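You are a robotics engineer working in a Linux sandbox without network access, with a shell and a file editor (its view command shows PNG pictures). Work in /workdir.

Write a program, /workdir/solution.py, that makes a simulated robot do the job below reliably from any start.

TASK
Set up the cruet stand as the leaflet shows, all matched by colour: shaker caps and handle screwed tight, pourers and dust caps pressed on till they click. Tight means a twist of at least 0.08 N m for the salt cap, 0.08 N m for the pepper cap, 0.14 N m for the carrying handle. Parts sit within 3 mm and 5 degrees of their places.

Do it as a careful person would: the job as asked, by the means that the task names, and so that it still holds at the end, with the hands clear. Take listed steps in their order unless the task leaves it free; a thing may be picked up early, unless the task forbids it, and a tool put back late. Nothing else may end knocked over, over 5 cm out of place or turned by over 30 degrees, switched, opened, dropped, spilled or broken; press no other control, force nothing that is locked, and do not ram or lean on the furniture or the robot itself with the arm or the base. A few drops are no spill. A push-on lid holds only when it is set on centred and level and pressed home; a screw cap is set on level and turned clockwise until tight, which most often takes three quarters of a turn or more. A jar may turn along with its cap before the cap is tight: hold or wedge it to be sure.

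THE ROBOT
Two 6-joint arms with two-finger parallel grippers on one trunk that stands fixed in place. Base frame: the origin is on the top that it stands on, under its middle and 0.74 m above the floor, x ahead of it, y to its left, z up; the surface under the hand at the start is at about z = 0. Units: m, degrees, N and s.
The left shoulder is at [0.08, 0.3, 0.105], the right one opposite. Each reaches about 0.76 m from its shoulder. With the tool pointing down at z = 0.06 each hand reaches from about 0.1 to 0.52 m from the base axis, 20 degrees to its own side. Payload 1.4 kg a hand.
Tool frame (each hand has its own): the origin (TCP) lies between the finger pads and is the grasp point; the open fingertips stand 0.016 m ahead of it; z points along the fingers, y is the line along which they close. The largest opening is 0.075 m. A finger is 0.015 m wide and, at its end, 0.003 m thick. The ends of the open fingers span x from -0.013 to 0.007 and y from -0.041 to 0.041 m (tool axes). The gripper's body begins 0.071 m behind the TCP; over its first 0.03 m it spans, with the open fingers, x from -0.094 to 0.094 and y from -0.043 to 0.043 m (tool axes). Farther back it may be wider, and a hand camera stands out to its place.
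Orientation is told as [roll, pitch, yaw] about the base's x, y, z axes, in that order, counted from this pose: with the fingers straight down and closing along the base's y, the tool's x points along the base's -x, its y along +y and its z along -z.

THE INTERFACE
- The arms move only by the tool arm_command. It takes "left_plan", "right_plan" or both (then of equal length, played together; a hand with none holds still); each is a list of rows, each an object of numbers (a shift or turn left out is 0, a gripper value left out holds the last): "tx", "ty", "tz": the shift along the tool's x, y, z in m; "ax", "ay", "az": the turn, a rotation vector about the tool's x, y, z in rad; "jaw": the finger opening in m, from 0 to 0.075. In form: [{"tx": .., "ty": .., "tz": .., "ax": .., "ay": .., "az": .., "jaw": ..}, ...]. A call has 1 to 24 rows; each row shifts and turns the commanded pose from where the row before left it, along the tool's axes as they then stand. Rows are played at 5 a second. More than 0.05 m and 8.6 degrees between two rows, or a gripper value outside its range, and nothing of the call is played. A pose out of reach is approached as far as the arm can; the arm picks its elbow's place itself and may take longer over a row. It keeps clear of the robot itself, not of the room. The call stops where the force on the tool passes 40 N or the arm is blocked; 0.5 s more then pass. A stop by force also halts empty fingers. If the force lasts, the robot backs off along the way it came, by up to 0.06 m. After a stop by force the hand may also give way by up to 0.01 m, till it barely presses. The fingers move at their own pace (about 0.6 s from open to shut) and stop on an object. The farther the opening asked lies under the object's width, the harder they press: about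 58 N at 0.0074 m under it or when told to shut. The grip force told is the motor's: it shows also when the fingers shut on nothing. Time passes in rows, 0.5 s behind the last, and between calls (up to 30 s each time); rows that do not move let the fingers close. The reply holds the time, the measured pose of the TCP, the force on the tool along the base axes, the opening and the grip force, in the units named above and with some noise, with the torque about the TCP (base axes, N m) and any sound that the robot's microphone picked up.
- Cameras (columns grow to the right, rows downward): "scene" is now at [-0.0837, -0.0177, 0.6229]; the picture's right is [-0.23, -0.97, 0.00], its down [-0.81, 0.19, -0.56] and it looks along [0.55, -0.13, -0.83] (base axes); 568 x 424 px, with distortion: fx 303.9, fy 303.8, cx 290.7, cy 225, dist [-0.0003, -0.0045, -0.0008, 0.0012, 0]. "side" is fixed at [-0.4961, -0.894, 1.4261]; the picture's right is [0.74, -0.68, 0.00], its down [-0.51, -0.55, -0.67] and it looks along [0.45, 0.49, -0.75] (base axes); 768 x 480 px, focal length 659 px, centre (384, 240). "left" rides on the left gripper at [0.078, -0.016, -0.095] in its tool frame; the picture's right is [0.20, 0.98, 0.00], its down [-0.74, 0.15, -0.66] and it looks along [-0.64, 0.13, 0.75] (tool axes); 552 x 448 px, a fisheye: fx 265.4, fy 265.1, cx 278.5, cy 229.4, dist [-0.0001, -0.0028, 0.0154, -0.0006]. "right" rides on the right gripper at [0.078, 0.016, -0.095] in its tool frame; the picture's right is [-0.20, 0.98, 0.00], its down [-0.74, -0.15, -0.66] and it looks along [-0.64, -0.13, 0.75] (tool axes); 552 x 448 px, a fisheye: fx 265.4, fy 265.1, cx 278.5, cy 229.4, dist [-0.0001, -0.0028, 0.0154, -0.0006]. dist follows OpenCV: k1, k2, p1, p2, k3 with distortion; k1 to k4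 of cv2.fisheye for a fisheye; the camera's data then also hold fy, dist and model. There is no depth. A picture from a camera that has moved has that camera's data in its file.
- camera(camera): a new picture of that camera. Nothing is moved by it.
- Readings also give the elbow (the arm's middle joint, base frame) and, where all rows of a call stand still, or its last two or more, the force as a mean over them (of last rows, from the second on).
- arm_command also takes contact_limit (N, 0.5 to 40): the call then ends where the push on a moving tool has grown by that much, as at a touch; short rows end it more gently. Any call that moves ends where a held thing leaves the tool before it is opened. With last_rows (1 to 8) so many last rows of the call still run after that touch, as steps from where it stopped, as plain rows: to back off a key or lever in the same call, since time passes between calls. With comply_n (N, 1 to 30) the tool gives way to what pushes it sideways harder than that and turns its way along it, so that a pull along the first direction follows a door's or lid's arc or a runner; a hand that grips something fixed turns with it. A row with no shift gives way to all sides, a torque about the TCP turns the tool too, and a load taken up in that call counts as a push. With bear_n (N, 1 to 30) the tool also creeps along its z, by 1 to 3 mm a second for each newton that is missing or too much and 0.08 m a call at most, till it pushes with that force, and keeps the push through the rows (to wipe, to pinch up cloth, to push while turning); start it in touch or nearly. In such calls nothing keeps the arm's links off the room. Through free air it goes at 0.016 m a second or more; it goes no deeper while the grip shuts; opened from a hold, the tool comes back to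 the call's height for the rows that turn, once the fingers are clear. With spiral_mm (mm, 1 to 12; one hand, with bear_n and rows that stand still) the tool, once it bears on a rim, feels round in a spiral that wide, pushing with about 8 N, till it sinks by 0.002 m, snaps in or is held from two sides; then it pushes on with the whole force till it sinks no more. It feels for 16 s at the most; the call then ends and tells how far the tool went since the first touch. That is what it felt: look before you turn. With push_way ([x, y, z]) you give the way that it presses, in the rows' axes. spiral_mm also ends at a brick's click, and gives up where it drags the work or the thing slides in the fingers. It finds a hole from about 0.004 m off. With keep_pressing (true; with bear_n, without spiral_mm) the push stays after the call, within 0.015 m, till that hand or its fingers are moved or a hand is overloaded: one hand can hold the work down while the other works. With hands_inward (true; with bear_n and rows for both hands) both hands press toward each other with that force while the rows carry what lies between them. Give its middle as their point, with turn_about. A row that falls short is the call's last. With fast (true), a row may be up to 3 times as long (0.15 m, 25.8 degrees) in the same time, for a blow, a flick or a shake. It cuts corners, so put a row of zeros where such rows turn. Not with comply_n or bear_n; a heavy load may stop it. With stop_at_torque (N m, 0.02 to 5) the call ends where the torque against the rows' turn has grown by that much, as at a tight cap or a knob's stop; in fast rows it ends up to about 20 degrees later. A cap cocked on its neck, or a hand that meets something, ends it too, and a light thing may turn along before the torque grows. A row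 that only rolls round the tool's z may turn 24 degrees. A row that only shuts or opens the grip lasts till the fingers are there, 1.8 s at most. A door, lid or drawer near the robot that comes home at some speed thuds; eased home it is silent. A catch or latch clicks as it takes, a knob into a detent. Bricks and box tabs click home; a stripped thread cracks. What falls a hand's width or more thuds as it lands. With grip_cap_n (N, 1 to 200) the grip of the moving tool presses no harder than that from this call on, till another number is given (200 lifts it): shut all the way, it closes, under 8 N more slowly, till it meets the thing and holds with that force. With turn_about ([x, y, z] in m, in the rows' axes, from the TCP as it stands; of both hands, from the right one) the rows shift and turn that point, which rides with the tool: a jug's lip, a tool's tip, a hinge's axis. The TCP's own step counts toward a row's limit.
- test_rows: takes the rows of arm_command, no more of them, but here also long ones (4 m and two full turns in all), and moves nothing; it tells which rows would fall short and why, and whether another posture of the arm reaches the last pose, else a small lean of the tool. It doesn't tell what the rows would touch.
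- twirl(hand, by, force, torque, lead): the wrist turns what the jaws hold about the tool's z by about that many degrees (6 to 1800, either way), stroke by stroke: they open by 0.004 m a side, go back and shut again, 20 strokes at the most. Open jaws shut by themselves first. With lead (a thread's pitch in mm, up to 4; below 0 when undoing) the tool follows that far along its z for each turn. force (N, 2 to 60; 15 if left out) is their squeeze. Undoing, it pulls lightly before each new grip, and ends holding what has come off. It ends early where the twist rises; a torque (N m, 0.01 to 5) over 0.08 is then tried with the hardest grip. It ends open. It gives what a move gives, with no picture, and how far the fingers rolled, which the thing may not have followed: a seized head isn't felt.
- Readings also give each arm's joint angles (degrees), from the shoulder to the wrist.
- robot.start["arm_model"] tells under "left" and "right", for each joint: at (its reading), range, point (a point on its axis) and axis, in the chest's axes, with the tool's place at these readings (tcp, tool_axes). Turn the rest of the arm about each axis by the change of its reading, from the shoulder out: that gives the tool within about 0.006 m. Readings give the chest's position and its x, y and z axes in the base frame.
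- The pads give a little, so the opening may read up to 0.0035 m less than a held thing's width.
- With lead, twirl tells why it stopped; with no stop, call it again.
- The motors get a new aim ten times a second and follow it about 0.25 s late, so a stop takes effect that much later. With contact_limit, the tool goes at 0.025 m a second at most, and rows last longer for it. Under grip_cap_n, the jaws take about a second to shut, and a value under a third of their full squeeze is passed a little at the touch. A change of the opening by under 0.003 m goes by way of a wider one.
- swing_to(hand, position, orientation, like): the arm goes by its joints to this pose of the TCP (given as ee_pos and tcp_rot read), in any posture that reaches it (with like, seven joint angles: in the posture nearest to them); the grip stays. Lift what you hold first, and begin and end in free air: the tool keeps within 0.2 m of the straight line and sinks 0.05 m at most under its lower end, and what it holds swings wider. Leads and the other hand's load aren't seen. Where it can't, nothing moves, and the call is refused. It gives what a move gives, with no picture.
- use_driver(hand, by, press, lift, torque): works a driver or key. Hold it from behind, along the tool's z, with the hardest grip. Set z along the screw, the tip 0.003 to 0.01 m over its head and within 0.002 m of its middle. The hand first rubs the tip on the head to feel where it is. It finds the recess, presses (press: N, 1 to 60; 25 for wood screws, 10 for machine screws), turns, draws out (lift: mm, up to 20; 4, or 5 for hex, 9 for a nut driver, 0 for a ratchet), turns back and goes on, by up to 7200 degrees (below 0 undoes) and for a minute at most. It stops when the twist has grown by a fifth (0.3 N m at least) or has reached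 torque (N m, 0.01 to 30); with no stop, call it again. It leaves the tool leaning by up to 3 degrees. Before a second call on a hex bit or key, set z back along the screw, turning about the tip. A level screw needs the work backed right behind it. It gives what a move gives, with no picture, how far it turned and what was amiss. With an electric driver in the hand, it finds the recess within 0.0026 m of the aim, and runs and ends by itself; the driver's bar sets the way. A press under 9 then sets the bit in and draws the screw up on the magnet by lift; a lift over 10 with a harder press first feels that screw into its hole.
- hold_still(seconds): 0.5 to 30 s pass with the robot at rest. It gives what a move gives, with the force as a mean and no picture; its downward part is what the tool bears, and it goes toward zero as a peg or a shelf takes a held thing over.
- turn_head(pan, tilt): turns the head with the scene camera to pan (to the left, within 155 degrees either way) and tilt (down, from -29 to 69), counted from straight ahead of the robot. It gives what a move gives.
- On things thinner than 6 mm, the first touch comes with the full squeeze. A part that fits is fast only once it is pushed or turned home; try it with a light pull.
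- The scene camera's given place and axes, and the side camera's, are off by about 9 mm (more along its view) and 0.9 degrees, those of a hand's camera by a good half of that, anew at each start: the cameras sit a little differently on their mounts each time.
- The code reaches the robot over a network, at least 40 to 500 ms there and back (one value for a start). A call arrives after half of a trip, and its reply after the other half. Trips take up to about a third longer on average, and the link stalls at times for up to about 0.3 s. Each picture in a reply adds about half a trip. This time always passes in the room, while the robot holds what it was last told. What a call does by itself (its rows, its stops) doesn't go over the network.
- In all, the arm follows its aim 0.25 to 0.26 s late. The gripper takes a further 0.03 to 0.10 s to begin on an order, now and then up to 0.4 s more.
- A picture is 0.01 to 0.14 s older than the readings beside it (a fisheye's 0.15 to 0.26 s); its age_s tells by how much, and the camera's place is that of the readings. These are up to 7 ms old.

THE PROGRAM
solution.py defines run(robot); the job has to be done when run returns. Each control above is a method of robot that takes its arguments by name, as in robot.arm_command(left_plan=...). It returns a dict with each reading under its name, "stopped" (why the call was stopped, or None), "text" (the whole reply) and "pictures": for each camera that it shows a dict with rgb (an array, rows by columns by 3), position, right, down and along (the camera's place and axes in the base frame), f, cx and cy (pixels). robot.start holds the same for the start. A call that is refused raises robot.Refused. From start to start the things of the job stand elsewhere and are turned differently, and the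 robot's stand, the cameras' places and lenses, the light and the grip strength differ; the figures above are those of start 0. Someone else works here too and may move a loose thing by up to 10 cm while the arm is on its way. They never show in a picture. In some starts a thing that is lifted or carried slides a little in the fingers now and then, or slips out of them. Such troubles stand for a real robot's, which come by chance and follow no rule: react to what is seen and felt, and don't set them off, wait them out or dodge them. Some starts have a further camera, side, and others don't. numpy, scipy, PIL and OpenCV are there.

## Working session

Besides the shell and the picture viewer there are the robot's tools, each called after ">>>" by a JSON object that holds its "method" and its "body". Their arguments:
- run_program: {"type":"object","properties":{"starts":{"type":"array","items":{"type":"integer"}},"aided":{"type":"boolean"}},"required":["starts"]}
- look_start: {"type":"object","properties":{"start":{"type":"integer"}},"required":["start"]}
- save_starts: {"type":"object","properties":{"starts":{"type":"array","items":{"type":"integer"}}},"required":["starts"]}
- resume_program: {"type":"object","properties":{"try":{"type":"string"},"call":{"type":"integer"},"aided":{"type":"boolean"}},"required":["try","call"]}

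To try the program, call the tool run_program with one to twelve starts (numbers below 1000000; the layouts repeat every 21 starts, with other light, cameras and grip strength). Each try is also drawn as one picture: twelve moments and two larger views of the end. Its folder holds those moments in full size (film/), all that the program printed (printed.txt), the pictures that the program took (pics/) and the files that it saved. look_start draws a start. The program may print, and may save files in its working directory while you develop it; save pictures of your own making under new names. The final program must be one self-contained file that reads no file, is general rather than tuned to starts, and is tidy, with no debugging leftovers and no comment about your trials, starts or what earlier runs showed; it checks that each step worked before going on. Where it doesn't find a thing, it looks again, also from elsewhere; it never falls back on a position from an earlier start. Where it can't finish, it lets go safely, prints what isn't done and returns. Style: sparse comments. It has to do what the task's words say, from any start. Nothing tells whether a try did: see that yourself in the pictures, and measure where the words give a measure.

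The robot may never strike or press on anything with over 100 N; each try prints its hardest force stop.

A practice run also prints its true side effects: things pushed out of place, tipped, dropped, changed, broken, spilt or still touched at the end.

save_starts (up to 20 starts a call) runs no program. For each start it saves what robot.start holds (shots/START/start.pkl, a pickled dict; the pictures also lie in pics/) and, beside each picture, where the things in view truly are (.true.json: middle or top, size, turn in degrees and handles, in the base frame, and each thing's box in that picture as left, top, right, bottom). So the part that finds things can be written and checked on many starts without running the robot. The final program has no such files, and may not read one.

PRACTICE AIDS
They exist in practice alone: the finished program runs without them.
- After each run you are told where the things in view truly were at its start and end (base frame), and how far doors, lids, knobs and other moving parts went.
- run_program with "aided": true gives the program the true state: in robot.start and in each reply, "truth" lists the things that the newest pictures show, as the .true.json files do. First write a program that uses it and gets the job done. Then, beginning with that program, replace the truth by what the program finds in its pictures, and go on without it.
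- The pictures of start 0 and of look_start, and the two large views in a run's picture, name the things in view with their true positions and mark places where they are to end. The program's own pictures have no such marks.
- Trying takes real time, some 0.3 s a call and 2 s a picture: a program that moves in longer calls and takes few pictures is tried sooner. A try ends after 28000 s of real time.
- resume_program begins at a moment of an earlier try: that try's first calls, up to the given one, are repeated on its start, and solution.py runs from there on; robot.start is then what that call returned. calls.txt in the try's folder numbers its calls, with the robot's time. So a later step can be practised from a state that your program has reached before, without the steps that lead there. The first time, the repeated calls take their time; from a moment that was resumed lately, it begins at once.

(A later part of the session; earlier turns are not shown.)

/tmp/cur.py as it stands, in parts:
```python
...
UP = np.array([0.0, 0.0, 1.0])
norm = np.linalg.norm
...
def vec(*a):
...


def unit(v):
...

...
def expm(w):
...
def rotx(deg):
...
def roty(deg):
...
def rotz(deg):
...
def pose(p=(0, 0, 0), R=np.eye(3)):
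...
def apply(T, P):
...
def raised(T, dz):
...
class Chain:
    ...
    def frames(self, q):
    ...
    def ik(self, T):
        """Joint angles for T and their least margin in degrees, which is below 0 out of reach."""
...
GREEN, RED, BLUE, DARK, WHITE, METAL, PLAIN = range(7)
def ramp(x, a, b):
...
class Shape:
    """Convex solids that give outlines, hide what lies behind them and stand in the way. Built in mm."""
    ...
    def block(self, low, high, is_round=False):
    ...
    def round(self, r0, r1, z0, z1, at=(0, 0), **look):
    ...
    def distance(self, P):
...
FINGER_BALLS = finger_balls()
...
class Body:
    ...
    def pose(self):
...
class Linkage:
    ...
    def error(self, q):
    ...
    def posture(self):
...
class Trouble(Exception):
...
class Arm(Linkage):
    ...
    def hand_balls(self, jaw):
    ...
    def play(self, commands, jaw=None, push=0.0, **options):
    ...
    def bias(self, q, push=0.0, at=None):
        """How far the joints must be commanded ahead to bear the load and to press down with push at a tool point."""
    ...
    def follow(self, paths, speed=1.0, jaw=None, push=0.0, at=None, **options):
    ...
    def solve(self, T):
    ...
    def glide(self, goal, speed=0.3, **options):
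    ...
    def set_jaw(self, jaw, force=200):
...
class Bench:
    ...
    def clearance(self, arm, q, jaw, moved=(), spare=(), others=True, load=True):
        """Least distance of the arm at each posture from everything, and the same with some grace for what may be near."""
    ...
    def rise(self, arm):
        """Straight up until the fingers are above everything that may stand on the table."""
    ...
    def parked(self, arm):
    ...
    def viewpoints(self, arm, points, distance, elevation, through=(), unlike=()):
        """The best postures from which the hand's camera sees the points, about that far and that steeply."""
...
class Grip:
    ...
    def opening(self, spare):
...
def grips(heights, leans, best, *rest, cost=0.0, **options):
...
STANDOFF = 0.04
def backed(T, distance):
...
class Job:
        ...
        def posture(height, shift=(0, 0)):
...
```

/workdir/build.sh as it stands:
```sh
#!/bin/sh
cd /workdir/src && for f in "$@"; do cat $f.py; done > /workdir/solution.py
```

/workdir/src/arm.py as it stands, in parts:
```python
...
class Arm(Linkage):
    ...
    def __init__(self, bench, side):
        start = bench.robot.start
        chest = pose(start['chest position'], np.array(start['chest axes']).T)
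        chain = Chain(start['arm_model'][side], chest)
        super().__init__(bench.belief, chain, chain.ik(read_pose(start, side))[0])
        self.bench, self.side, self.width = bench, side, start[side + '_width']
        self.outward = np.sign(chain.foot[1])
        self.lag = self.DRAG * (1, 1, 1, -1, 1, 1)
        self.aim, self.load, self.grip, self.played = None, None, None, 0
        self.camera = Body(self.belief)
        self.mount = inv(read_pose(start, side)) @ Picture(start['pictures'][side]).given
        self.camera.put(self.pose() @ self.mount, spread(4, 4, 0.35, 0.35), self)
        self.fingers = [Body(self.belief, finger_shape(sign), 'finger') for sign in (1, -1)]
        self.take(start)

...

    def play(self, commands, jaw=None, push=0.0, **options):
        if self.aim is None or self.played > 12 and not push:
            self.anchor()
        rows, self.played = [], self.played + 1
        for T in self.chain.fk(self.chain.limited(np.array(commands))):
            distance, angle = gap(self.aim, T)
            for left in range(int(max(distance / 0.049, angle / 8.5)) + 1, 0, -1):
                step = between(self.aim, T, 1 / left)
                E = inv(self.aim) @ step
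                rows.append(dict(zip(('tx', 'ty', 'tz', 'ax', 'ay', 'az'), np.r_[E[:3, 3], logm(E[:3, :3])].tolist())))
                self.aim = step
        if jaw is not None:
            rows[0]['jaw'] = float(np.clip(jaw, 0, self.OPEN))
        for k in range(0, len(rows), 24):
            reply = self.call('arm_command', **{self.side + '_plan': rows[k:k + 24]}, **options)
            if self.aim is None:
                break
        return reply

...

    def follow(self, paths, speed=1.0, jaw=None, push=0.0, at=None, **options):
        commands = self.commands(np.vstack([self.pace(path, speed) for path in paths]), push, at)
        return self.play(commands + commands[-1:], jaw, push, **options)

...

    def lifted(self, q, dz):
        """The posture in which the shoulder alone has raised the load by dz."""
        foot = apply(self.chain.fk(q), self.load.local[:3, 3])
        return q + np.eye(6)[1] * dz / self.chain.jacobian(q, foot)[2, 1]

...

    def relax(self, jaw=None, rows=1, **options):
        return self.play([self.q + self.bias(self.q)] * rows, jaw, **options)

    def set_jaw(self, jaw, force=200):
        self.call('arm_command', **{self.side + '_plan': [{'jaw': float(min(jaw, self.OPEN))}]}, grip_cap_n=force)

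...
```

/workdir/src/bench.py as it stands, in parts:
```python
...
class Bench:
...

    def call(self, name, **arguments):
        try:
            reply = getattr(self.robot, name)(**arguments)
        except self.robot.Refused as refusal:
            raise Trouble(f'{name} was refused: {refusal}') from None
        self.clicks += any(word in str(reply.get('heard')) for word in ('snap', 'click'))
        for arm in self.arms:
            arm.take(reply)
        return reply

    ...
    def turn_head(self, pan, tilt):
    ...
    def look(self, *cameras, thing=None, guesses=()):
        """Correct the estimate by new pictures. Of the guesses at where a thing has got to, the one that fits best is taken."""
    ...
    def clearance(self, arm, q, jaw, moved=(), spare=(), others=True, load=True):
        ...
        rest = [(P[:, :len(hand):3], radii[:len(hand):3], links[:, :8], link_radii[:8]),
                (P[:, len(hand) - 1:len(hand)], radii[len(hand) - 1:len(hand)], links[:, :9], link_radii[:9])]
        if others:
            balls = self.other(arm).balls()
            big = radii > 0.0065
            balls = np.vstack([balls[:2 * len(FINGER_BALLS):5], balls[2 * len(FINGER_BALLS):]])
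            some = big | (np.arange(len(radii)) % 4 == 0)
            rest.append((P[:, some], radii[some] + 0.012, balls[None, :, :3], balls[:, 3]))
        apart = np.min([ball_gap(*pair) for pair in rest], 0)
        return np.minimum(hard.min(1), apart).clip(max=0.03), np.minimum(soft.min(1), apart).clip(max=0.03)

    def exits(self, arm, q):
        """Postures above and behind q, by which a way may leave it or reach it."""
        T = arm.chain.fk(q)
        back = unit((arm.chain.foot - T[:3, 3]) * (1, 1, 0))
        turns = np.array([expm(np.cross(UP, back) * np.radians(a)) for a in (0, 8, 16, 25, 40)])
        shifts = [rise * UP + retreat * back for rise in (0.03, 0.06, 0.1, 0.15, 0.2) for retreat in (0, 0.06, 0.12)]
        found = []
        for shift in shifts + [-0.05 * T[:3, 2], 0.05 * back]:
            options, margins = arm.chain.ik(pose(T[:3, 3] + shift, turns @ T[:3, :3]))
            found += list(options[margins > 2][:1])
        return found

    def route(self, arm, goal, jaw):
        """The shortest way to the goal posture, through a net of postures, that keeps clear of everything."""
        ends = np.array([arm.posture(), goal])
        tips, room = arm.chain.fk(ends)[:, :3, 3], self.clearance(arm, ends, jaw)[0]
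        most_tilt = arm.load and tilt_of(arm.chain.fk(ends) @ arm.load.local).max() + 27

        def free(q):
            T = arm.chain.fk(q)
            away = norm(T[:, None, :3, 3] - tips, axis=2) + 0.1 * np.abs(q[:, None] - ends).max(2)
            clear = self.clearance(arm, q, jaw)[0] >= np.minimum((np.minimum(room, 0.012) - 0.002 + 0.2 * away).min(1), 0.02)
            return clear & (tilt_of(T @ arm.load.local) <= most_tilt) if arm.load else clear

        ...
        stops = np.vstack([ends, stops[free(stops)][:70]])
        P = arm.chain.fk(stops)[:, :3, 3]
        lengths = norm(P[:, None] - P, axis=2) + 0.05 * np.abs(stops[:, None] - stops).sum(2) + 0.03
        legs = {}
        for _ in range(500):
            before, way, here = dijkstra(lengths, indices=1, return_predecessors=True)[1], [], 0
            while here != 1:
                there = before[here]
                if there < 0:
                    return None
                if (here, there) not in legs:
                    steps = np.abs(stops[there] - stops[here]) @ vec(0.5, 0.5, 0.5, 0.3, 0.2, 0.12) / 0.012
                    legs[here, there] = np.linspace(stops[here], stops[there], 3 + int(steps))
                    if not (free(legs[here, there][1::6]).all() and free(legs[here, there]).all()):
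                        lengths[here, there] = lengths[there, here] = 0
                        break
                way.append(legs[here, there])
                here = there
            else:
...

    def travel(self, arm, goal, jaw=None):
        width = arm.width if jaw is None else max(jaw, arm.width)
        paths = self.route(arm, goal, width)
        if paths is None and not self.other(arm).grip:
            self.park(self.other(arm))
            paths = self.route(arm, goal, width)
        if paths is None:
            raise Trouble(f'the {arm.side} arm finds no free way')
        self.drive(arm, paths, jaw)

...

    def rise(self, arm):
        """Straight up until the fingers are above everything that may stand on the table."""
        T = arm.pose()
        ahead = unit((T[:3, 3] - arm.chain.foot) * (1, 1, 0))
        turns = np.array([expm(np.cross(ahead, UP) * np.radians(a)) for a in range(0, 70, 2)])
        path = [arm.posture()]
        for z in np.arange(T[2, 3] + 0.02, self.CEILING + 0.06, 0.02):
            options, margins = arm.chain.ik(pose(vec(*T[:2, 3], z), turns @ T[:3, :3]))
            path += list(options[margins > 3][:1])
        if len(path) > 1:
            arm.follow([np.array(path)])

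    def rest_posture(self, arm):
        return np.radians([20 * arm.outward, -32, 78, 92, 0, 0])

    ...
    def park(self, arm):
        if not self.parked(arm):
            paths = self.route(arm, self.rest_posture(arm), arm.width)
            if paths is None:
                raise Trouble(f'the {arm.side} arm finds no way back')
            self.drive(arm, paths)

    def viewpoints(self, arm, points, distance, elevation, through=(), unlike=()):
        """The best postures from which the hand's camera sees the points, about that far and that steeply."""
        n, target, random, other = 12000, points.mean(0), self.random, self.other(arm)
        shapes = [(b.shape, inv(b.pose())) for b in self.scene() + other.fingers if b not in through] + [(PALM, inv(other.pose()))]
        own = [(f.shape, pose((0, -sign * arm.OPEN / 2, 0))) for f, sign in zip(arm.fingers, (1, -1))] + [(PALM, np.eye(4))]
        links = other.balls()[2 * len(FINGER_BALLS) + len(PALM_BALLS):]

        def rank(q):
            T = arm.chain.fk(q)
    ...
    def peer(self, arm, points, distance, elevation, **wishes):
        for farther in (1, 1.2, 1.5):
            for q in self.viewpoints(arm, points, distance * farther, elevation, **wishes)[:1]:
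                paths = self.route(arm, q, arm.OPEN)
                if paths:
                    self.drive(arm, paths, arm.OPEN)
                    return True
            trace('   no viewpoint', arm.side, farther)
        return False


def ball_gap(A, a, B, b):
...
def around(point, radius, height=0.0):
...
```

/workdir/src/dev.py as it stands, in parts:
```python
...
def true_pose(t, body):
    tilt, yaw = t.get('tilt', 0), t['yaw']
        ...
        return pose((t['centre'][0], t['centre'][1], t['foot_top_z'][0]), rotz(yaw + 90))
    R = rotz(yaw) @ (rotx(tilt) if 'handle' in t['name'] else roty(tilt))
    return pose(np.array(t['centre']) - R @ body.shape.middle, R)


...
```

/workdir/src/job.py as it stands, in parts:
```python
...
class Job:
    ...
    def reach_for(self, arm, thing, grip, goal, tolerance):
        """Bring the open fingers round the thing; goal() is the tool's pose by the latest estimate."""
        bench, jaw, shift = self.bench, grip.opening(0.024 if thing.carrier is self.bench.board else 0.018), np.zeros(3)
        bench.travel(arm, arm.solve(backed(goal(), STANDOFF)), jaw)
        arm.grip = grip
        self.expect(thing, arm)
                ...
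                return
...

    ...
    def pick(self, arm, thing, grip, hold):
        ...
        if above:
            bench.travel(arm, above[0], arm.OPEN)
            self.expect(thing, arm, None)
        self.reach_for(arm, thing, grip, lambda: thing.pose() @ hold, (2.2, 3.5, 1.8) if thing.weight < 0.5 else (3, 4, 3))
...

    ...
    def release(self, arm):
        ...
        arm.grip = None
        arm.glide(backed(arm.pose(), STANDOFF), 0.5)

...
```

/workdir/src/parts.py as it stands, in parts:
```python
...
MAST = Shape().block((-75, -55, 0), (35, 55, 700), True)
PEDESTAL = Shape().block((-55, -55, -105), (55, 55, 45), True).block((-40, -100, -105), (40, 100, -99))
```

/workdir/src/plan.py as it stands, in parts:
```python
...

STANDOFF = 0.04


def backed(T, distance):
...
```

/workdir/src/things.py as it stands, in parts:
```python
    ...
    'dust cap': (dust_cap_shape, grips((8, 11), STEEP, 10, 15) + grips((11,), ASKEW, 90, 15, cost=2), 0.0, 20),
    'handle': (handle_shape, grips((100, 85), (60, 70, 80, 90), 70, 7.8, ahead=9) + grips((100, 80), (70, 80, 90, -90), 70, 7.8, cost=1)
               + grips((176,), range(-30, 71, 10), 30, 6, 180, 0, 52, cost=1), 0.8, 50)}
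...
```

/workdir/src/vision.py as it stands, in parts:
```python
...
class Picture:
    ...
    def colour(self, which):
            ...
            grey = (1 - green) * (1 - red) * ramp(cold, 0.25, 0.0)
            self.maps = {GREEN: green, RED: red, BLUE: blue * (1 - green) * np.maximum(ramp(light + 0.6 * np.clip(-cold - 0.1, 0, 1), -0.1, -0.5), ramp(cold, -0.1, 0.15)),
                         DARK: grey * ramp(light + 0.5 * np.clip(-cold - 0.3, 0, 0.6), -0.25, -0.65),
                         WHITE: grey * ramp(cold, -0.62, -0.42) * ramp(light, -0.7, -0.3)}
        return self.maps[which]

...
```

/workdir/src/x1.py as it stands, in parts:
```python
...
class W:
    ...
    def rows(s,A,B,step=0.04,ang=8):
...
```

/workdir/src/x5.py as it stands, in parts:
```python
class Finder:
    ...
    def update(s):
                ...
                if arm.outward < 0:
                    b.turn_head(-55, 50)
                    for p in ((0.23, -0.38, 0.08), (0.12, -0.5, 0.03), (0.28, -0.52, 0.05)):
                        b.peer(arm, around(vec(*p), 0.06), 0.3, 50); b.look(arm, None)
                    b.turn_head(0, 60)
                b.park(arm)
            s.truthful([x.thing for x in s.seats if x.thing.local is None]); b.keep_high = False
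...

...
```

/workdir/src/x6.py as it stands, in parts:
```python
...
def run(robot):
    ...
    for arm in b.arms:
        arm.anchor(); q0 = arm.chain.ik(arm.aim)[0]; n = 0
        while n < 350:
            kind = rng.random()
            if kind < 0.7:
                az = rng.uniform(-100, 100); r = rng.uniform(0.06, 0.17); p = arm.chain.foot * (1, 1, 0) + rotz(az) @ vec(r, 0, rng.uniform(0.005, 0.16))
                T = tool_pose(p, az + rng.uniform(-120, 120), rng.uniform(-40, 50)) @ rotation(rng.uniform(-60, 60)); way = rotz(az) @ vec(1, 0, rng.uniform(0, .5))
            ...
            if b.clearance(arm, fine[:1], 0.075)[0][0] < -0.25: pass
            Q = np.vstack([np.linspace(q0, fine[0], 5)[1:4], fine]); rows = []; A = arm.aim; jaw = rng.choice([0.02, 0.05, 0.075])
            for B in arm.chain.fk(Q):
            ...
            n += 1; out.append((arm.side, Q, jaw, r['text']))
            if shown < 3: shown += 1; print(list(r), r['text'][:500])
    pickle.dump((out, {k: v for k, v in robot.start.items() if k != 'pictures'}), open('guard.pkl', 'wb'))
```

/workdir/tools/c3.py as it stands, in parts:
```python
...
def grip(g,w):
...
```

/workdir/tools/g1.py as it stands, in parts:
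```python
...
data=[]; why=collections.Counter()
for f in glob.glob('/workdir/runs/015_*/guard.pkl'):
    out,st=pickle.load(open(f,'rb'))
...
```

View /workdir/out/m.png

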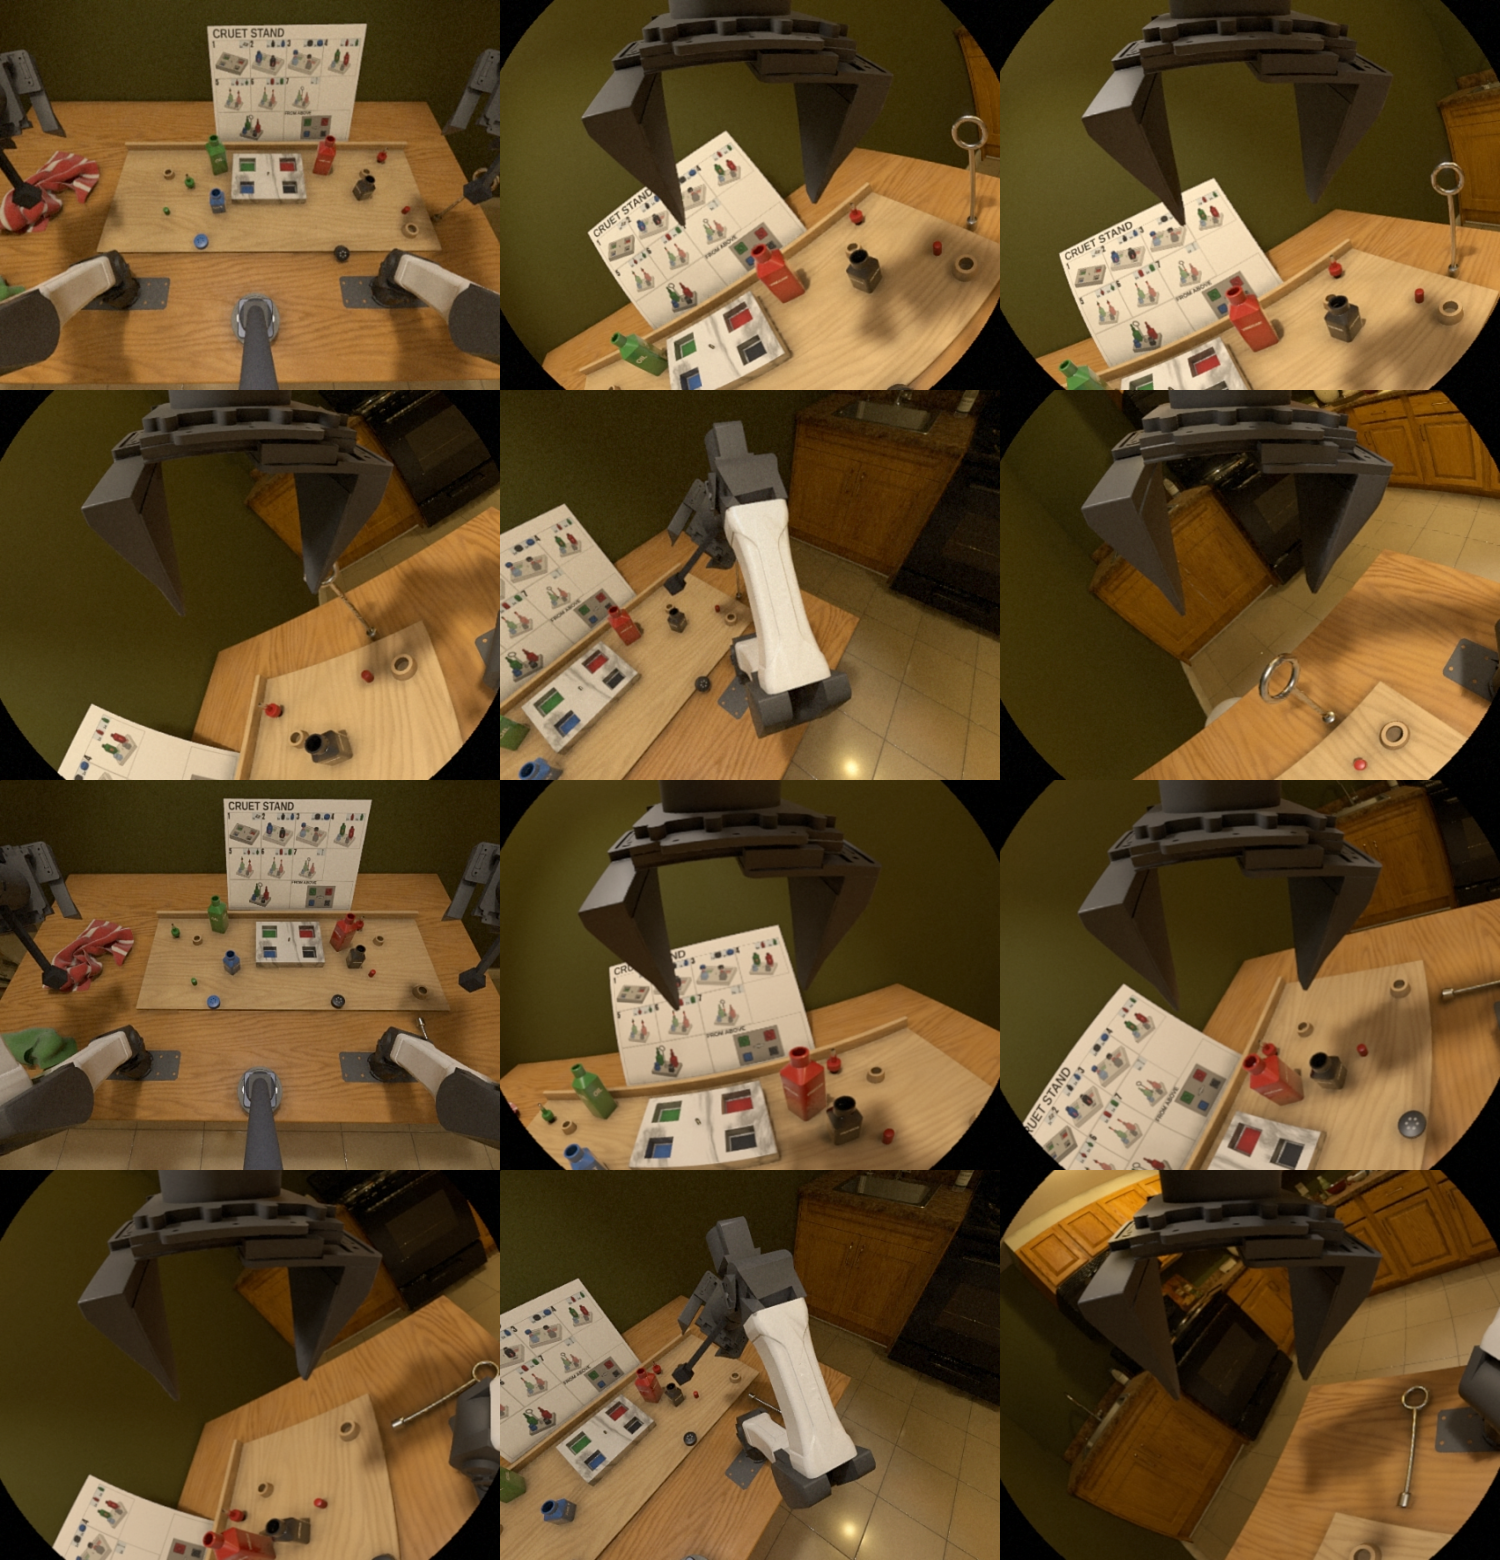

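```bash
cd /workdir; python - <<'E'
import re
def sub(f,a,b,n=1):
    s=open(f'src/{f}.py').read(); assert s.count(a)>=1,(f,a); open(f'src/{f}.py','w').write(s.replace(a,b) if n==0 else s.replace(a,b,n))
sub('parts',"PEDESTAL = Shape()","FOOTING = Shape().block((-14, -84, -150), (14, 84, -60))\nPEDESTAL = Shape()")
sub('vision',"""            self.maps = {GREEN: green, RED: red, BLUE: blue * (1 - green) * np.maximum(ramp(light + 0.6 * np.clip(-cold - 0.1, 0, 1), -0.1, -0.5), ramp(cold, -0.1, 0.15)),
                         DARK: grey * ramp(light + 0.5 * np.clip(-cold - 0.3, 0, 0.6), -0.25, -0.65),
""","""            dark = grey * ramp(light + 0.5 * np.clip(-cold - 0.3, 0, 0.6), -0.25, -0.65)
            blue *= (1 - green) * np.maximum(ramp(light + 0.6 * np.clip(-cold - 0.1, 0, 1), -0.1, -0.5), ramp(cold, -0.1, 0.15))
            self.maps = {GREEN: green, RED: red, BLUE: np.maximum(blue, 0.7 * dark), DARK: dark,
""")
sub('arm',"self.aim, self.load, self.grip, self.played = None, None, None, 0","self.aim, self.load, self.grip, self.played, self.caution = None, None, None, 0, 0.003")
sub('arm',"""    def call(self, name, **arguments):
        reply = self.bench.call(name, **arguments)
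""","""    def freedom(self, q):
        \"\"\"How far the postures are from where the robot holds the hand off its shoulder, or has the wrist right above it.\"\"\"
        T, points, _ = self.chain.frames(q - self.error(self.q))
        hand = self.hand_balls(self.OPEN)[::-1]
        hand = np.vstack([hand[:24], hand[24::3]])
        P, foot = apply(T, hand[:, :3]), self.chain.foot
        shoulder = np.stack([points[:, 1], (points[:, 1] + foot) / 2 - 0.028 * UP], 1)
        low = (FOOTING.distance(P.reshape(-1, 3) - foot).reshape(len(q), -1) - hand[:, 3]).min(1) - 0.025
        room = np.minimum(low, ball_gap(P, hand[:, 3], shoulder, vec(0.048, 0.048))) - self.caution
        return np.minimum(room, norm((points[:, 4] - foot)[:, :2], axis=1) - 0.03)

    def call(self, name, **arguments):
        reply = self.bench.call(name, **arguments)
        self.caution += 0.002 * ("robot's body" in reply['text'])
""")
sub('arm',"""    def lifted(self, q, dz):""","""    def eased(self, goals):
        \"\"\"Postures for those of the goals that can be reached, with the tool leaned outward as little as that takes.\"\"\"
        found = []
        for T in goals:
            axis = np.cross(unit((T[:3, 3] - self.chain.foot) * (1, 1, 0)), UP)
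            q, margins = self.chain.ik(pose(T[:3, 3], [expm(axis * np.radians(a)) @ T[:3, :3] for a in range(0, 70, 2)]))
            found += list(q[margins > 1.5][:1])
        return found

    def lifted(self, q, dz):""")
sub('bench',"""        apart = np.min([ball_gap(*pair) for pair in rest], 0)
        return np.minimum(hard.min(1), apart).clip(max=0.03), np.minimum(soft.min(1), apart).clip(max=0.03)""",
"""        apart, freedom = np.min([ball_gap(*pair) for pair in rest], 0).clip(max=0.03), arm.freedom(q)
        return np.min([hard.min(1), apart, 3 * freedom], 0), np.min([soft.min(1), apart, freedom + 0.008], 0)""")
s=open('src/bench.py').read()
a,b=s.index("        turns = np.array([expm(np.cross(UP, back)"),s.index("    def route(")
s=s[:a]+"""        shifts = [rise * UP + retreat * back for rise in (0.03, 0.06, 0.1, 0.15, 0.2) for retreat in (0, 0.06, 0.12)]
        return arm.eased([pose(shift) @ T for shift in shifts + [-0.05 * T[:3, 2], 0.05 * back]])

"""+s[b:]
a,b=s.index("        T = arm.pose()\n        ahead = unit"),s.index("    def rest_posture(")
s=s[:a]+"""        T = arm.pose()
        arm.pass_through([raised(T, dz) for dz in np.arange(0.02, self.CEILING + 0.06 - T[2, 3], 0.02)], 1.0)

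"""+s[b:]
s=s.replace("def route(self, arm, goal, jaw):","def route(self, arm, goal, jaw, widening=0.2):").replace("- 0.002 + 0.2 * away","- 0.002 + widening * away")
s=s.replace("""                if there < 0:
                    return None
""","""                if there < 0:
                    return self.route(arm, goal, jaw, widening / 3) if widening > 0.03 else None
""")
open('src/bench.py','w').write(s)
sub('arm',"""    def relax(self""","""    def pass_through(self, goals, speed):
        postures = self.eased(goals)
        if postures:
            self.follow([np.array([self.posture(), *postures])], speed)

    def relax(self""")
sub('job',"        arm.glide(backed(arm.pose(), STANDOFF), 0.5)","        arm.pass_through([backed(arm.pose(), STANDOFF * k / 5) for k in range(1, 6)], 0.5)")
sub('things',"grips((100, 80), (70, 80, 90, -90), 70, 7.8, cost=1)","grips((100, 80, 65, 50), (70, 80, 90, -90), 70, 7.8, cost=1)")
sub('x5',"""                    b.turn_head(-55, 50)
                    for p in ((0.23, -0.38, 0.08), (0.12, -0.5, 0.03), (0.28, -0.52, 0.05)):
                        b.peer(arm, around(vec(*p), 0.06), 0.3, 50); b.look(arm, None)
                    b.turn_head(0, 60)
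                b.park(arm)""","""                    for p in ((0.25, -0.42, 0.1), (0.12, -0.52, 0.02), (0.2, -0.3, 0.1)):
                        b.peer(arm, around(vec(*p), 0.06), 0.3, 45); b.look(arm)
                b.park(arm)
            b.turn_head(-50, 55); b.look(None); b.turn_head(0, 60)""")
sub('dev',"""    R = rotz(yaw) @ (rotx(tilt) if 'handle' in t['name'] else roty(tilt))""","""    R = rotz(yaw) @ (rotx(tilt) if 'handle' in t['name'] else roty(tilt))
    if 'cap' in t['name'] and 8 < tilt < 45 and t['centre'][2] < 0.025: R = roty(-tilt)""")
E
sed -n 1,200p tools/fake.py | head -60; ./build.sh geo vision parts belief arm bench things plan job dev x5; cd tools; (time python fake.py 6) 2>&1 | tail -22 | cut -c1-150
```

```text
"""kinematic stand-in for the robot: checks that the job code runs"""
from u import *
use('geo','vision','parts','belief','arm','bench','things','plan','job','dev','x5')
time.sleep=lambda s:None
class Fake:
    class Refused(Exception): pass
    def __init__(s,n):
        s.start=pickle.load(open(f'/workdir/shots/{n}/start.pkl','rb')); s.r=dict(s.start,stopped=None,text=''); s.T={h:read_pose(s.r,h) for h in('left','right')}
    def out(s):
        for a in job.bench.arms:
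            h=a.side; q=a.chain.ik(s.T[h])[0]; q0=a.chain.ik(read_pose(s.r,h))[0]
            q=np.clip(q0,q-a.SAG-a.DRAG,q-a.SAG+a.DRAG); T=a.chain.fk(q)
            R=T[:3,:3]@DOWN; s.r[h+'_ee_pos']=T[:3,3]; s.r[h+'_tcp_rot']=np.degrees([np.arctan2(R[2,1],R[2,2]),-np.arcsin(R[2,0]),np.arctan2(R[1,0],R[0,0])])
        return dict(s.r)
    def turn_head(s,**k): return s.out()
    def swing_to(s,hand,position,orientation,like): s.T[hand]=read_pose({'_ee_pos':position,'_tcp_rot':orientation},''); return s.out()
    def arm_command(s,**k):
        for a in job.bench.arms:
            h=a.side
            for r in k.get(h+'_plan',[]):
                s.T[h]=s.T[h]@twist(vec(*[r.get(a,0) for a in('tx','ty','tz','ax','ay','az')])); s.r['time_s']+=.2
                if 'jaw' in r: s.r[h+'_width']=r['jaw'] or a.grip.width
                s.out()
        s.r['time_s']+=.8
        return s.out()
Seat.entered=lambda s: s.thing.local is not None and -.02<s.height()<s.depth-.002 and norm(s.miss()[:2,3])<.02
Job.sees=lambda s,*a,**k: True
def turn_(f):
    def g(s,arm,seat,angle,step):
        f(s,arm,seat,angle,step); return seat.height()<.0003
    return g
Job.turn=turn_(Job.turn)
def push_(f):
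    def g(s,arm,seat,F):
        f(s,arm,seat,F); s.bench.clicks+=F[-1]>10
    return g
Job.push=push_(Job.push)
for n in map(int,sys.argv[1:]):
    t0=time.time(); r=Fake(n); job=Job(r); b=job.bench
    job.clear_hands(); b.keep_high=False; from_truth(job,truths(n)); job.finder.update=lambda:None
    for seat in job.seats:
        if seat.thing.kind=='handle':
            def sees(s,thing,*a,guesses=()):
                if len(guesses)>3 and seat.height()<.0003 and s.watchers: thing.put(*guesses[0])
                return True
            Job.sees=sees
        job.complete(seat); print(seat.thing.name,seat.done,int(r.r['time_s']),end='; ')
    job.clear_hands(); print('\n',n,'%.0fs'%(time.time()-t0))
salt shaker True 47; pepper shaker True 91; salt cap True 340; pepper cap True 550; oil cruet True 594; vinegar cruet True 639; oil pourer True 706; v
carrying handle: the carrying handle cannot be grasped where it lies
carrying handle: the carrying handle cannot be grasped where it lies
carrying handle: the carrying handle cannot be grasped where it lies
carrying handle: the carrying handle cannot be grasped where it lies
carrying handle: the carrying handle cannot be grasped where it lies
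carrying handle: the carrying handle cannot be grasped where it lies
carrying handle False 902; 
 6 74s

real	1m14.610s
user	1m14.494s
sys	0m0.200s
```

```bash
cd /workdir; sed -i 's/        arm.anchor(); q0/        arm.set_jaw(0.02); arm.anchor(); q0/; s/while n < 350/while n < 200/; s/kind = rng.random()/kind = 0/; s/jaw = rng.choice(\[0.02, 0.05, 0.075\])/jaw = 0.02/; s/shown < 3/shown < 0/; s/rng.uniform(0.005, 0.16)/rng.uniform(0.005, 0.08)/' src/x6.py; ./build.sh geo vision parts belief arm bench things plan job dev x6
```

```text
(no output)
```

>>> {"method": "run_program", "body": {"starts": [0], "aided": true}}

```text
start 0: the program ran to its end; ended at 40 s after 412 calls; force stops 0; side effects: none; picture: runs/016_start0/film.png
truly, at the start (base frame, m): oil cruet middle [0.49, 0.109, 0.071], turned 72.0 degrees; vinegar cruet middle [0.438, -0.201, 0.071], turned 30.0 degrees; salt shaker middle [0.361, 0.124, 0.047], turned -57.0 degrees; pepper shaker middle [0.396, -0.271, 0.047], turned 63.0 degrees; oil pourer middle [0.484, 0.285, 0.039], turned -79.0 degrees; oil dust cap middle [0.313, 0.208, 0.023], turned 167.0 degrees; vinegar pourer middle [0.484, -0.353, 0.039], turned -62.0 degrees; vinegar dust cap middle [0.324, -0.286, 0.023], turned 16.0 degrees; salt cap middle [0.225, 0.16, 0.02], turned -128.0 degrees; pepper cap middle [0.244, -0.252, 0.02], turned -33.0 degrees; carrying handle middle [0.244, -0.463, 0.113], turned -2.0 degrees; cruet base middle [0.407, -0.038, 0.032], turned -90.0 degrees; cruet board middle [0.367, -0.038, 0.019], turned -90.0 degrees; red striped towel middle [0.355, 0.582, 0.019], its own corners [[0.329, 0.669, 0.013], [0.264, 0.549, 0.001], [0.342, 0.473, 0.002], [0.528, 0.622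, 0.002]], 31% lying open; cruet leaflet middle [0.661, -0.004, 0.133], turned -91.0 degrees
truly, at the end (base frame, m): oil cruet middle [0.49, 0.109, 0.071], turned 72.0 degrees; vinegar cruet middle [0.438, -0.201, 0.071], turned 30.0 degrees; salt shaker middle [0.361, 0.124, 0.047], turned -57.0 degrees; pepper shaker middle [0.396, -0.271, 0.047], turned 63.0 degrees; oil pourer middle [0.484, 0.285, 0.039], turned -79.0 degrees; oil dust cap middle [0.313, 0.208, 0.023], turned 167.0 degrees; vinegar pourer middle [0.484, -0.353, 0.039], turned -62.0 degrees; vinegar dust cap middle [0.324, -0.286, 0.023], turned 16.0 degrees; salt cap middle [0.225, 0.16, 0.02], turned -128.0 degrees; pepper cap middle [0.244, -0.252, 0.02], turned -33.0 degrees; carrying handle middle [0.244, -0.463, 0.113], turned -2.0 degrees; red striped towel middle [0.355, 0.582, 0.019], its own corners [[0.329, 0.669, 0.013], [0.264, 0.549, 0.001], [0.342, 0.473, 0.002], [0.528, 0.622, 0.002]], 31% lying open; green napkin middle [0.099, 0.633, 0.02], its own corners [[0.121, 0.618, 0.001], [0.083, 0.513, 0.001], [0.146, 0.593, 0.011], [0.082, 0.777, 0.001]], 18% lying open
```

```bash
cd /workdir/tools; sed -i "s#runs/015_\*/guard#runs/'+os.environ.get('G','015')+'_*/guard#" g1.py; cat > g6.py <<'E'
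from g1 import *
y=np.array([d[3] for d in data]); fb=2*len(FINGER_BALLS)
def terms(arm,q,jaw):
    T,points,_=arm.chain.frames(q[None]); hand=arm.hand_balls(jaw); P=apply(T,hand[:,:3]); foot=arm.chain.foot
    sh=np.stack([points[:,1],(points[:,1]+foot)/2-0.028*UP],1)
    low=FOOTING.distance(P[0]-foot)-hand[:,3]-.025; top=(norm(P[0][:,None]-sh[0],axis=2)-.048-hand[:,3:]).min(1)
    return [low[:fb].min(),top[:fb].min(),low[fb:-6].min(),top[fb:-6].min(),min(low[-1],top[-1])]
for jaw in (.02,.075):
    D=np.array([terms(d[0],d[1],jaw) for d in data])*1000
    print(jaw)
    for j,k in enumerate(('f-low','f-top','p-low','p-top','cam')):
        m=(y==1)&(D.argmin(1)==j)
        print('  ',k,'free',np.sort(D[y==0,j])[[0,3,10]].round(),'blocked',m.sum(),np.percentile(D[m,j],[0,10,50,90,100]).round() if m.any() else '')
E
G=016 python g6.py; G=015 python g6.py | tail -5
```

```text
Counter({"the arm would meet the robot's body": 231, 'every row is in reach': 169}) 931
0.02
   f-low free [-12.  -4.  -2.] blocked 49 [-19.  -7.  -4.   2.  11.]
   f-top free [-3. -0.  2.] blocked 10 [-7. -7. -4.  2. 17.]
   p-low free [-5. -0.  3.] blocked 4 [-9. -8. -5. -0.  1.]
   p-top free [-16. -13. -10.] blocked 51 [-22. -17. -10.  -4.  -1.]
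   cam free [-16.  -9.  -7.] blocked 98 [-19. -11.  -4.   9. 119.]
0.075
   f-low free [-29. -26. -23.] blocked 61 [-32. -29. -19.  -2.  16.]
   f-top free [-27. -26. -23.] blocked 44 [-33. -31. -21. -12.   6.]
   p-low free [-5. -0.  3.] blocked 1 [-9. -9. -9. -9. -9.]
   p-top free [-16. -13. -10.] blocked 10 [-19. -16. -11.  -4.  -1.]
   cam free [-16.  -9.  -7.] blocked 96 [-19. -11.  -4.   8. 119.]
   f-low free [-9. -8. -3.] blocked 183 [-12.  -7.  -2.  15. 317.]
   f-top free [-6. -3. -3.] blocked 235 [-11.  -7.  -3.   2. 257.]
   p-low free [-4.  5. 12.] blocked 6 [-10. -10. 136. 225. 225.]
   p-top free [-10.  -7.  -4.] blocked 39 [-16. -13.  -8.   2. 361.]
   cam free [-12.  -9.  -7.] blocked 207 [-15. -10.  -4.  14. 184.]
```

```bash
cd /workdir; cat > tools/ed.py <<'E'
def sub(f,a,b,n=1):
    p=f'/workdir/src/{f}.py'; s=open(p).read(); assert s.count(a)>=1,(f,a); open(p,'w').write(s.replace(a,b) if n==0 else s.replace(a,b,n))
def cut(f,a,b,new):
    p=f'/workdir/src/{f}.py'; s=open(p).read(); i=s.index(a); j=s.index(b,i); open(p,'w').write(s[:i]+new+s[j:])
E
cd tools; python - <<'E'
from ed import *
sub('arm','def freedom(self, q):','def freedom(self, q, jaw):')
sub('arm','hand = self.hand_balls(self.OPEN)[::-1]','hand = self.hand_balls(jaw)[::-1]')
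sub('bench','arm.freedom(q)','arm.freedom(q, jaw)')
sub('bench','3 * freedom','freedom')
cut('bench','    def travel(','    def rise(','''    def open_to(self, arm, jaw):
        if abs(jaw - arm.width) > 0.003:
            if self.clearance(arm, arm.posture()[None], jaw)[0][0] < 0.003:
                self.rise(arm)
            arm.set_jaw(jaw)

    def travel(self, arm, goal, insist=True):
        """Go to the goal posture; if there is no way, get the other arm out of it."""
        paths, other = self.route(arm, goal), self.other(arm)
        if paths is None and insist and not other.grip and not self.parked(other):
            self.travel(other, self.rest_posture(other), False)
            paths = self.route(arm, goal)
        if paths is None:
            raise Trouble(f'the {arm.side} arm finds no free way')
        self.drive(arm, paths)

    def drive(self, arm, paths):
        arm.follow(paths, 0.7 if arm.load else 1.0)
        if np.degrees(np.abs(arm.posture() - paths[-1][-1]).max()) > 3.5:
            raise Trouble(f'the {arm.side} arm was stopped on its way')

''')
cut('bench','            paths = self.route(arm, self.rest_posture(arm), arm.width)','    def viewpoints(','''            self.travel(arm, self.rest_posture(arm))

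''')
sub('bench','def route(self, arm, goal, jaw, widening=0.2):','def route(self, arm, goal, widening=0.2):')
sub('bench','ends = np.array([arm.posture(), goal])','ends, jaw = np.array([arm.posture(), goal]), arm.width')
sub('bench','self.route(arm, goal, jaw, widening / 3)','self.route(arm, goal, widening / 3)')
sub('bench','''        for farther in (1, 1.2, 1.5):''','''        self.open_to(arm, arm.OPEN)
        for farther in (1, 1.2, 1.5):''')
sub('bench','paths = self.route(arm, q, arm.OPEN)','paths = self.route(arm, q)')
sub('bench','self.drive(arm, paths, arm.OPEN)','self.drive(arm, paths)')
sub('arm','def play(self, commands, jaw=None, push=0.0, **options):','def play(self, commands, push=0.0):')
sub('arm','''        if jaw is not None:
            rows[0]['jaw'] = float(np.clip(jaw, 0, self.OPEN))
''','')
sub('arm',"rows[k:k + 24]}, **options)","rows[k:k + 24]})")
sub('arm','def follow(self, paths, speed=1.0, jaw=None, push=0.0, at=None, **options):','def follow(self, paths, speed=1.0, push=0.0, at=None):')
sub('arm','commands[-1:], jaw, push, **options)','commands[-1:], push)')
cut('arm','    def relax(','    def set_jaw','''    def relax(self):
        self.play([self.q + self.bias(self.q)])

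''')
sub('job','''        bench, jaw, shift = self.bench, grip.opening(0.024 if thing.carrier is self.bench.board else 0.018), np.zeros(3)
        bench.travel(arm, arm.solve(backed(goal(), STANDOFF)), jaw)
''','''        bench, shift = self.bench, np.zeros(3)
        bench.open_to(arm, grip.opening(SPARE))
        bench.travel(arm, arm.solve(backed(goal(), STANDOFF)))
''')
sub('job','''            bench.travel(arm, above[0], arm.OPEN)
''','''            bench.open_to(arm, arm.OPEN)
            bench.travel(arm, above[0])
''')
sub('plan','STANDOFF = 0.04\n','STANDOFF = 0.04\nSPARE = 0.019\n')
sub('plan','0.024','SPARE',0)
sub('plan','0.018','SPARE',0)
E
cat p1.py
```

```text
from u import *
use('geo','vision','parts','belief','arm','bench','things','plan','job','dev','x5')
for n in map(int,sys.argv[1:]):
    job=Job(Still(n)); b=job.bench; b.keep_high=False; from_truth(job,truths(n)); out=[]; t0=time.time()
    for a in b.arms: a.moved_to(b.rest_posture(a))
    for s in job.seats:
        t=s.thing
        for k in range(5):
            p=plan_grasp(b,t,t.grips,s.pose(),s.depth+.02)
            if p: break
            t1=time.time(); arm,grip,hold,place=plan_regrasp(b,t,s.pose(),s.depth+.02)
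            out.append(f"({arm.side[0]}{grip.lean}>{place[:2,3]} t{tilt_of(place):.0f} {time.time()-t1:.0f}s)"); t.put(place,np.zeros(6),b.board)
        out.append(f"{p[0].side[0]}{p[1].lean}/{p[1].height*1000:.0f}" if p else 'NONE')
        s.thing.put(s.pose(),np.zeros(6),s.host)
        if s.pitch:
            a,g,h,ang=plan_stroke(b,s,SEATED_GRIPS[t.kind]); out.append(f"[{a.side[0]}{g.lean}/{g.height*1000:.0f}:{ang}]")
        if t.kind=='pourer':
            p=plan_grasp(b,t,SEATED_GRIPS['pourer']); out.append(f"[{p[0].side[0]}{p[1].lean}]" if p else '[NONE]')
    r=[]
    for yaw in range(0,180,15):
        t.put(s.pose()@rotation(yaw),np.zeros(6),s.host)
        try: a,g,h,ang=plan_stroke(b,s,RING_GRIPS); r.append(f"{a.side[0]}{g.lean}:{ang}")
        except Trouble: r.append('NONE')
    print(n,' '.join(out),'%.1fs'%(time.time()-t0)); print('    ring',' '.join(r))
```

```bash
cd /workdir/tools; sed -i 's/    for yaw in range(0,180,15):/    for yaw in range(0,180,15) if os.environ.get("RING") else ():/; s/; print(.    ring.*$/; r and print("    ring",*r)/' p1.py; sed -i 's/t1=time.time(); arm,grip,hold,place=plan_regrasp(b,t,s.pose(),s.depth+.02)/t1=time.time()\n            try: arm,grip,hold,place=plan_regrasp(b,t,s.pose(),s.depth+.02)\n            except Trouble: break/' p1.py; (python p1.py 0 1 2 3 4 5 6 7 8 9 10 > /tmp/o1 & python p1.py 11 12 13 14 15 16 17 18 19 20 > /tmp/o2; wait); cat /tmp/o1 /tmp/o2
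```

```text
0 l10/34 r20/34 l10/8 [l20/6:150] r10/8 [r10/6:190] l20/55 r20/55 l30/19 [l30] r30/19 [r30] l40/11 r30/11 r80/100 [r80/105:90] 1.5s
1 l20/34 r30/34 l10/8 [l10/6:180] r10/8 [r10/6:160] l20/55 r20/55 l30/19 [l30] r30/19 [r30] l30/11 r30/8 r50/176 [l80/105:90] 1.6s
2 l10/34 r20/34 l10/8 [l10/6:180] r10/6 [r10/6:190] l20/55 r10/55 l30/19 [r30] r20/19 [r20] l30/11 r30/11 (r-90>[ 0.18 -0.1 ] t92 8s) r80/100 [r80/105:90] 9.8s
3 l20/34 r30/34 r10/8 [r20/6:160] r10/6 [r10/6:190] l30/55 r10/55 l40/19 [r30] r20/21 [r30] l40/11 r30/11 r70/85 [r80/105:100] 1.7s
4 r10/34 r10/34 l10/8 [l10/6:180] r-30/8 [r10/6:190] l20/55 r10/55 l30/19 [r30] r20/19 [r20] l30/11 r30/11 r80/100 [r80/105:90] 1.8s
5 l10/34 r10/34 l10/8 [l20/6:150] r10/8 [r10/6:190] l20/55 r20/55 l30/19 [l30] r30/19 [r30] l40/11 r30/11 l80/100 [r80/105:90] 1.6s
6 r10/34 r30/34 r10/8 [r20/6:150] r10/8 [r10/6:190] l30/55 r10/55 l40/19 [r30] r20/19 [r30] r30/8 r30/11 r90/100 [r80/105:100] 1.9s
7 l10/34 r20/34 l10/8 [l10/6:180] r10/8 [r10/6:160] l20/55 r20/55 l30/19 [l30] r30/19 [r30] l30/11 r30/11 r50/176 [l80/105:90] 1.7s
8 l20/34 r10/34 l10/8 [l20/6:150] r10/8 [r10/6:190] l20/55 r20/55 l30/19 [l30] r30/19 [r30] l40/11 r30/11 r70/85 [r80/105:90] 1.6s
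9 l40/34 r30/34 l10/8 [l10/6:180] r10/8 [r10/6:160] l20/55 r20/55 l30/19 [l30] r30/19 [r30] l30/11 r30/11 r70/85 [l80/105:90] 1.7s
10 l20/34 r10/34 l10/8 [l10/6:180] r10/8 [r10/6:160] l20/55 r20/55 l30/19 [l30] r30/19 [r30] l30/11 r30/11 l80/100 [l80/105:90] 1.6s
11 l10/34 r10/34 l10/8 [l10/6:180] r10/8 [r10/6:160] l20/55 r20/55 l30/19 [l30] r30/19 [r30] l30/11 r30/11 r90/100 [l80/105:90] 1.6s
12 l30/34 r10/34 l10/8 [l10/6:180] r10/8 [r10/6:160] l20/55 r20/55 l30/19 [l30] r30/19 [r30] l30/8 r30/11 r50/176 [l80/105:90] 1.7s
13 l10/34 r30/34 (r-135>[ 0.39 -0.38] t90 3s) r75/8 [l10/6:180] r10/8 [r10/6:160] l20/55 r20/55 l30/19 [l30] r30/19 [r30] l30/11 r30/11 r80/100 [l80/105:90] 4.9s
14 l10/34 r10/34 l10/6 [l10/6:180] r10/8 [r10/6:160] l20/55 r20/55 l30/19 [l30] r30/19 [r30] l30/11 r30/8 l80/100 [l80/105:90] 1.7s
15 l20/34 r0/34 r10/8 [r20/6:150] r10/8 [r10/6:190] l30/55 r10/55 l40/19 [r30] r20/19 [r30] l40/11 r30/11 r80/100 [r80/105:100] 1.6s
16 r20/34 r10/34 l10/8 [l10/6:180] r10/8 [r10/6:190] l20/55 r10/55 l30/19 [r30] r20/19 [r20] l30/11 r-40/8 r40/176 [r80/105:90] 1.8s
17 l0/34 l20/34 l10/8 [l10/6:190] l10/6 [l10/6:160] l10/55 l40/55 l20/19 [l20] r50/19 [l30] l30/11 l30/11 l80/100 [l80/105:100] 1.8s
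18 l10/34 r10/34 l10/8 [l10/6:180] r10/8 [r10/6:160] l20/55 r20/55 l30/19 [l30] r30/19 [r30] l30/11 r30/11 r80/100 [l80/105:90] 1.6s
19 l20/34 r10/34 l10/8 [l10/6:180] r10/8 [r10/6:160] l20/55 r20/55 l30/19 [l30] r30/19 [r30] l30/11 r30/11 l80/100 [l80/105:90] 1.7s
20 l30/34 r20/34 l10/8 [l10/6:180] r10/8 [r10/6:160] l20/55 r20/55 l30/19 [l30] r30/19 [r30] l30/11 r30/11 r50/176 [l80/105:90] 1.8s
```

```bash
cd /workdir; ./build.sh geo vision parts belief arm bench things plan job dev x5; cd tools; (python fake.py 6 > /tmp/o1 2>&1 & python fake.py 2 > /tmp/o2 2>&1; wait); cut -c1-400 /tmp/o1 /tmp/o2
```

```text
salt shaker True 48; pepper shaker True 94; salt cap True 352; pepper cap True 569; oil cruet True 616; vinegar cruet True 662; oil pourer True 733; vinegar pourer True 803; oil dust cap True 867; vinegar dust cap True 934; carrying handle True 1413; 
 6 20s
salt shaker True 51; pepper shaker True 101; salt cap True 341; pepper cap True 565; oil cruet True 611; vinegar cruet True 656; oil pourer True 731; vinegar pourer True 802; oil dust cap True 867; vinegar dust cap True 929; carrying handle True 1479; 
 2 30s
```

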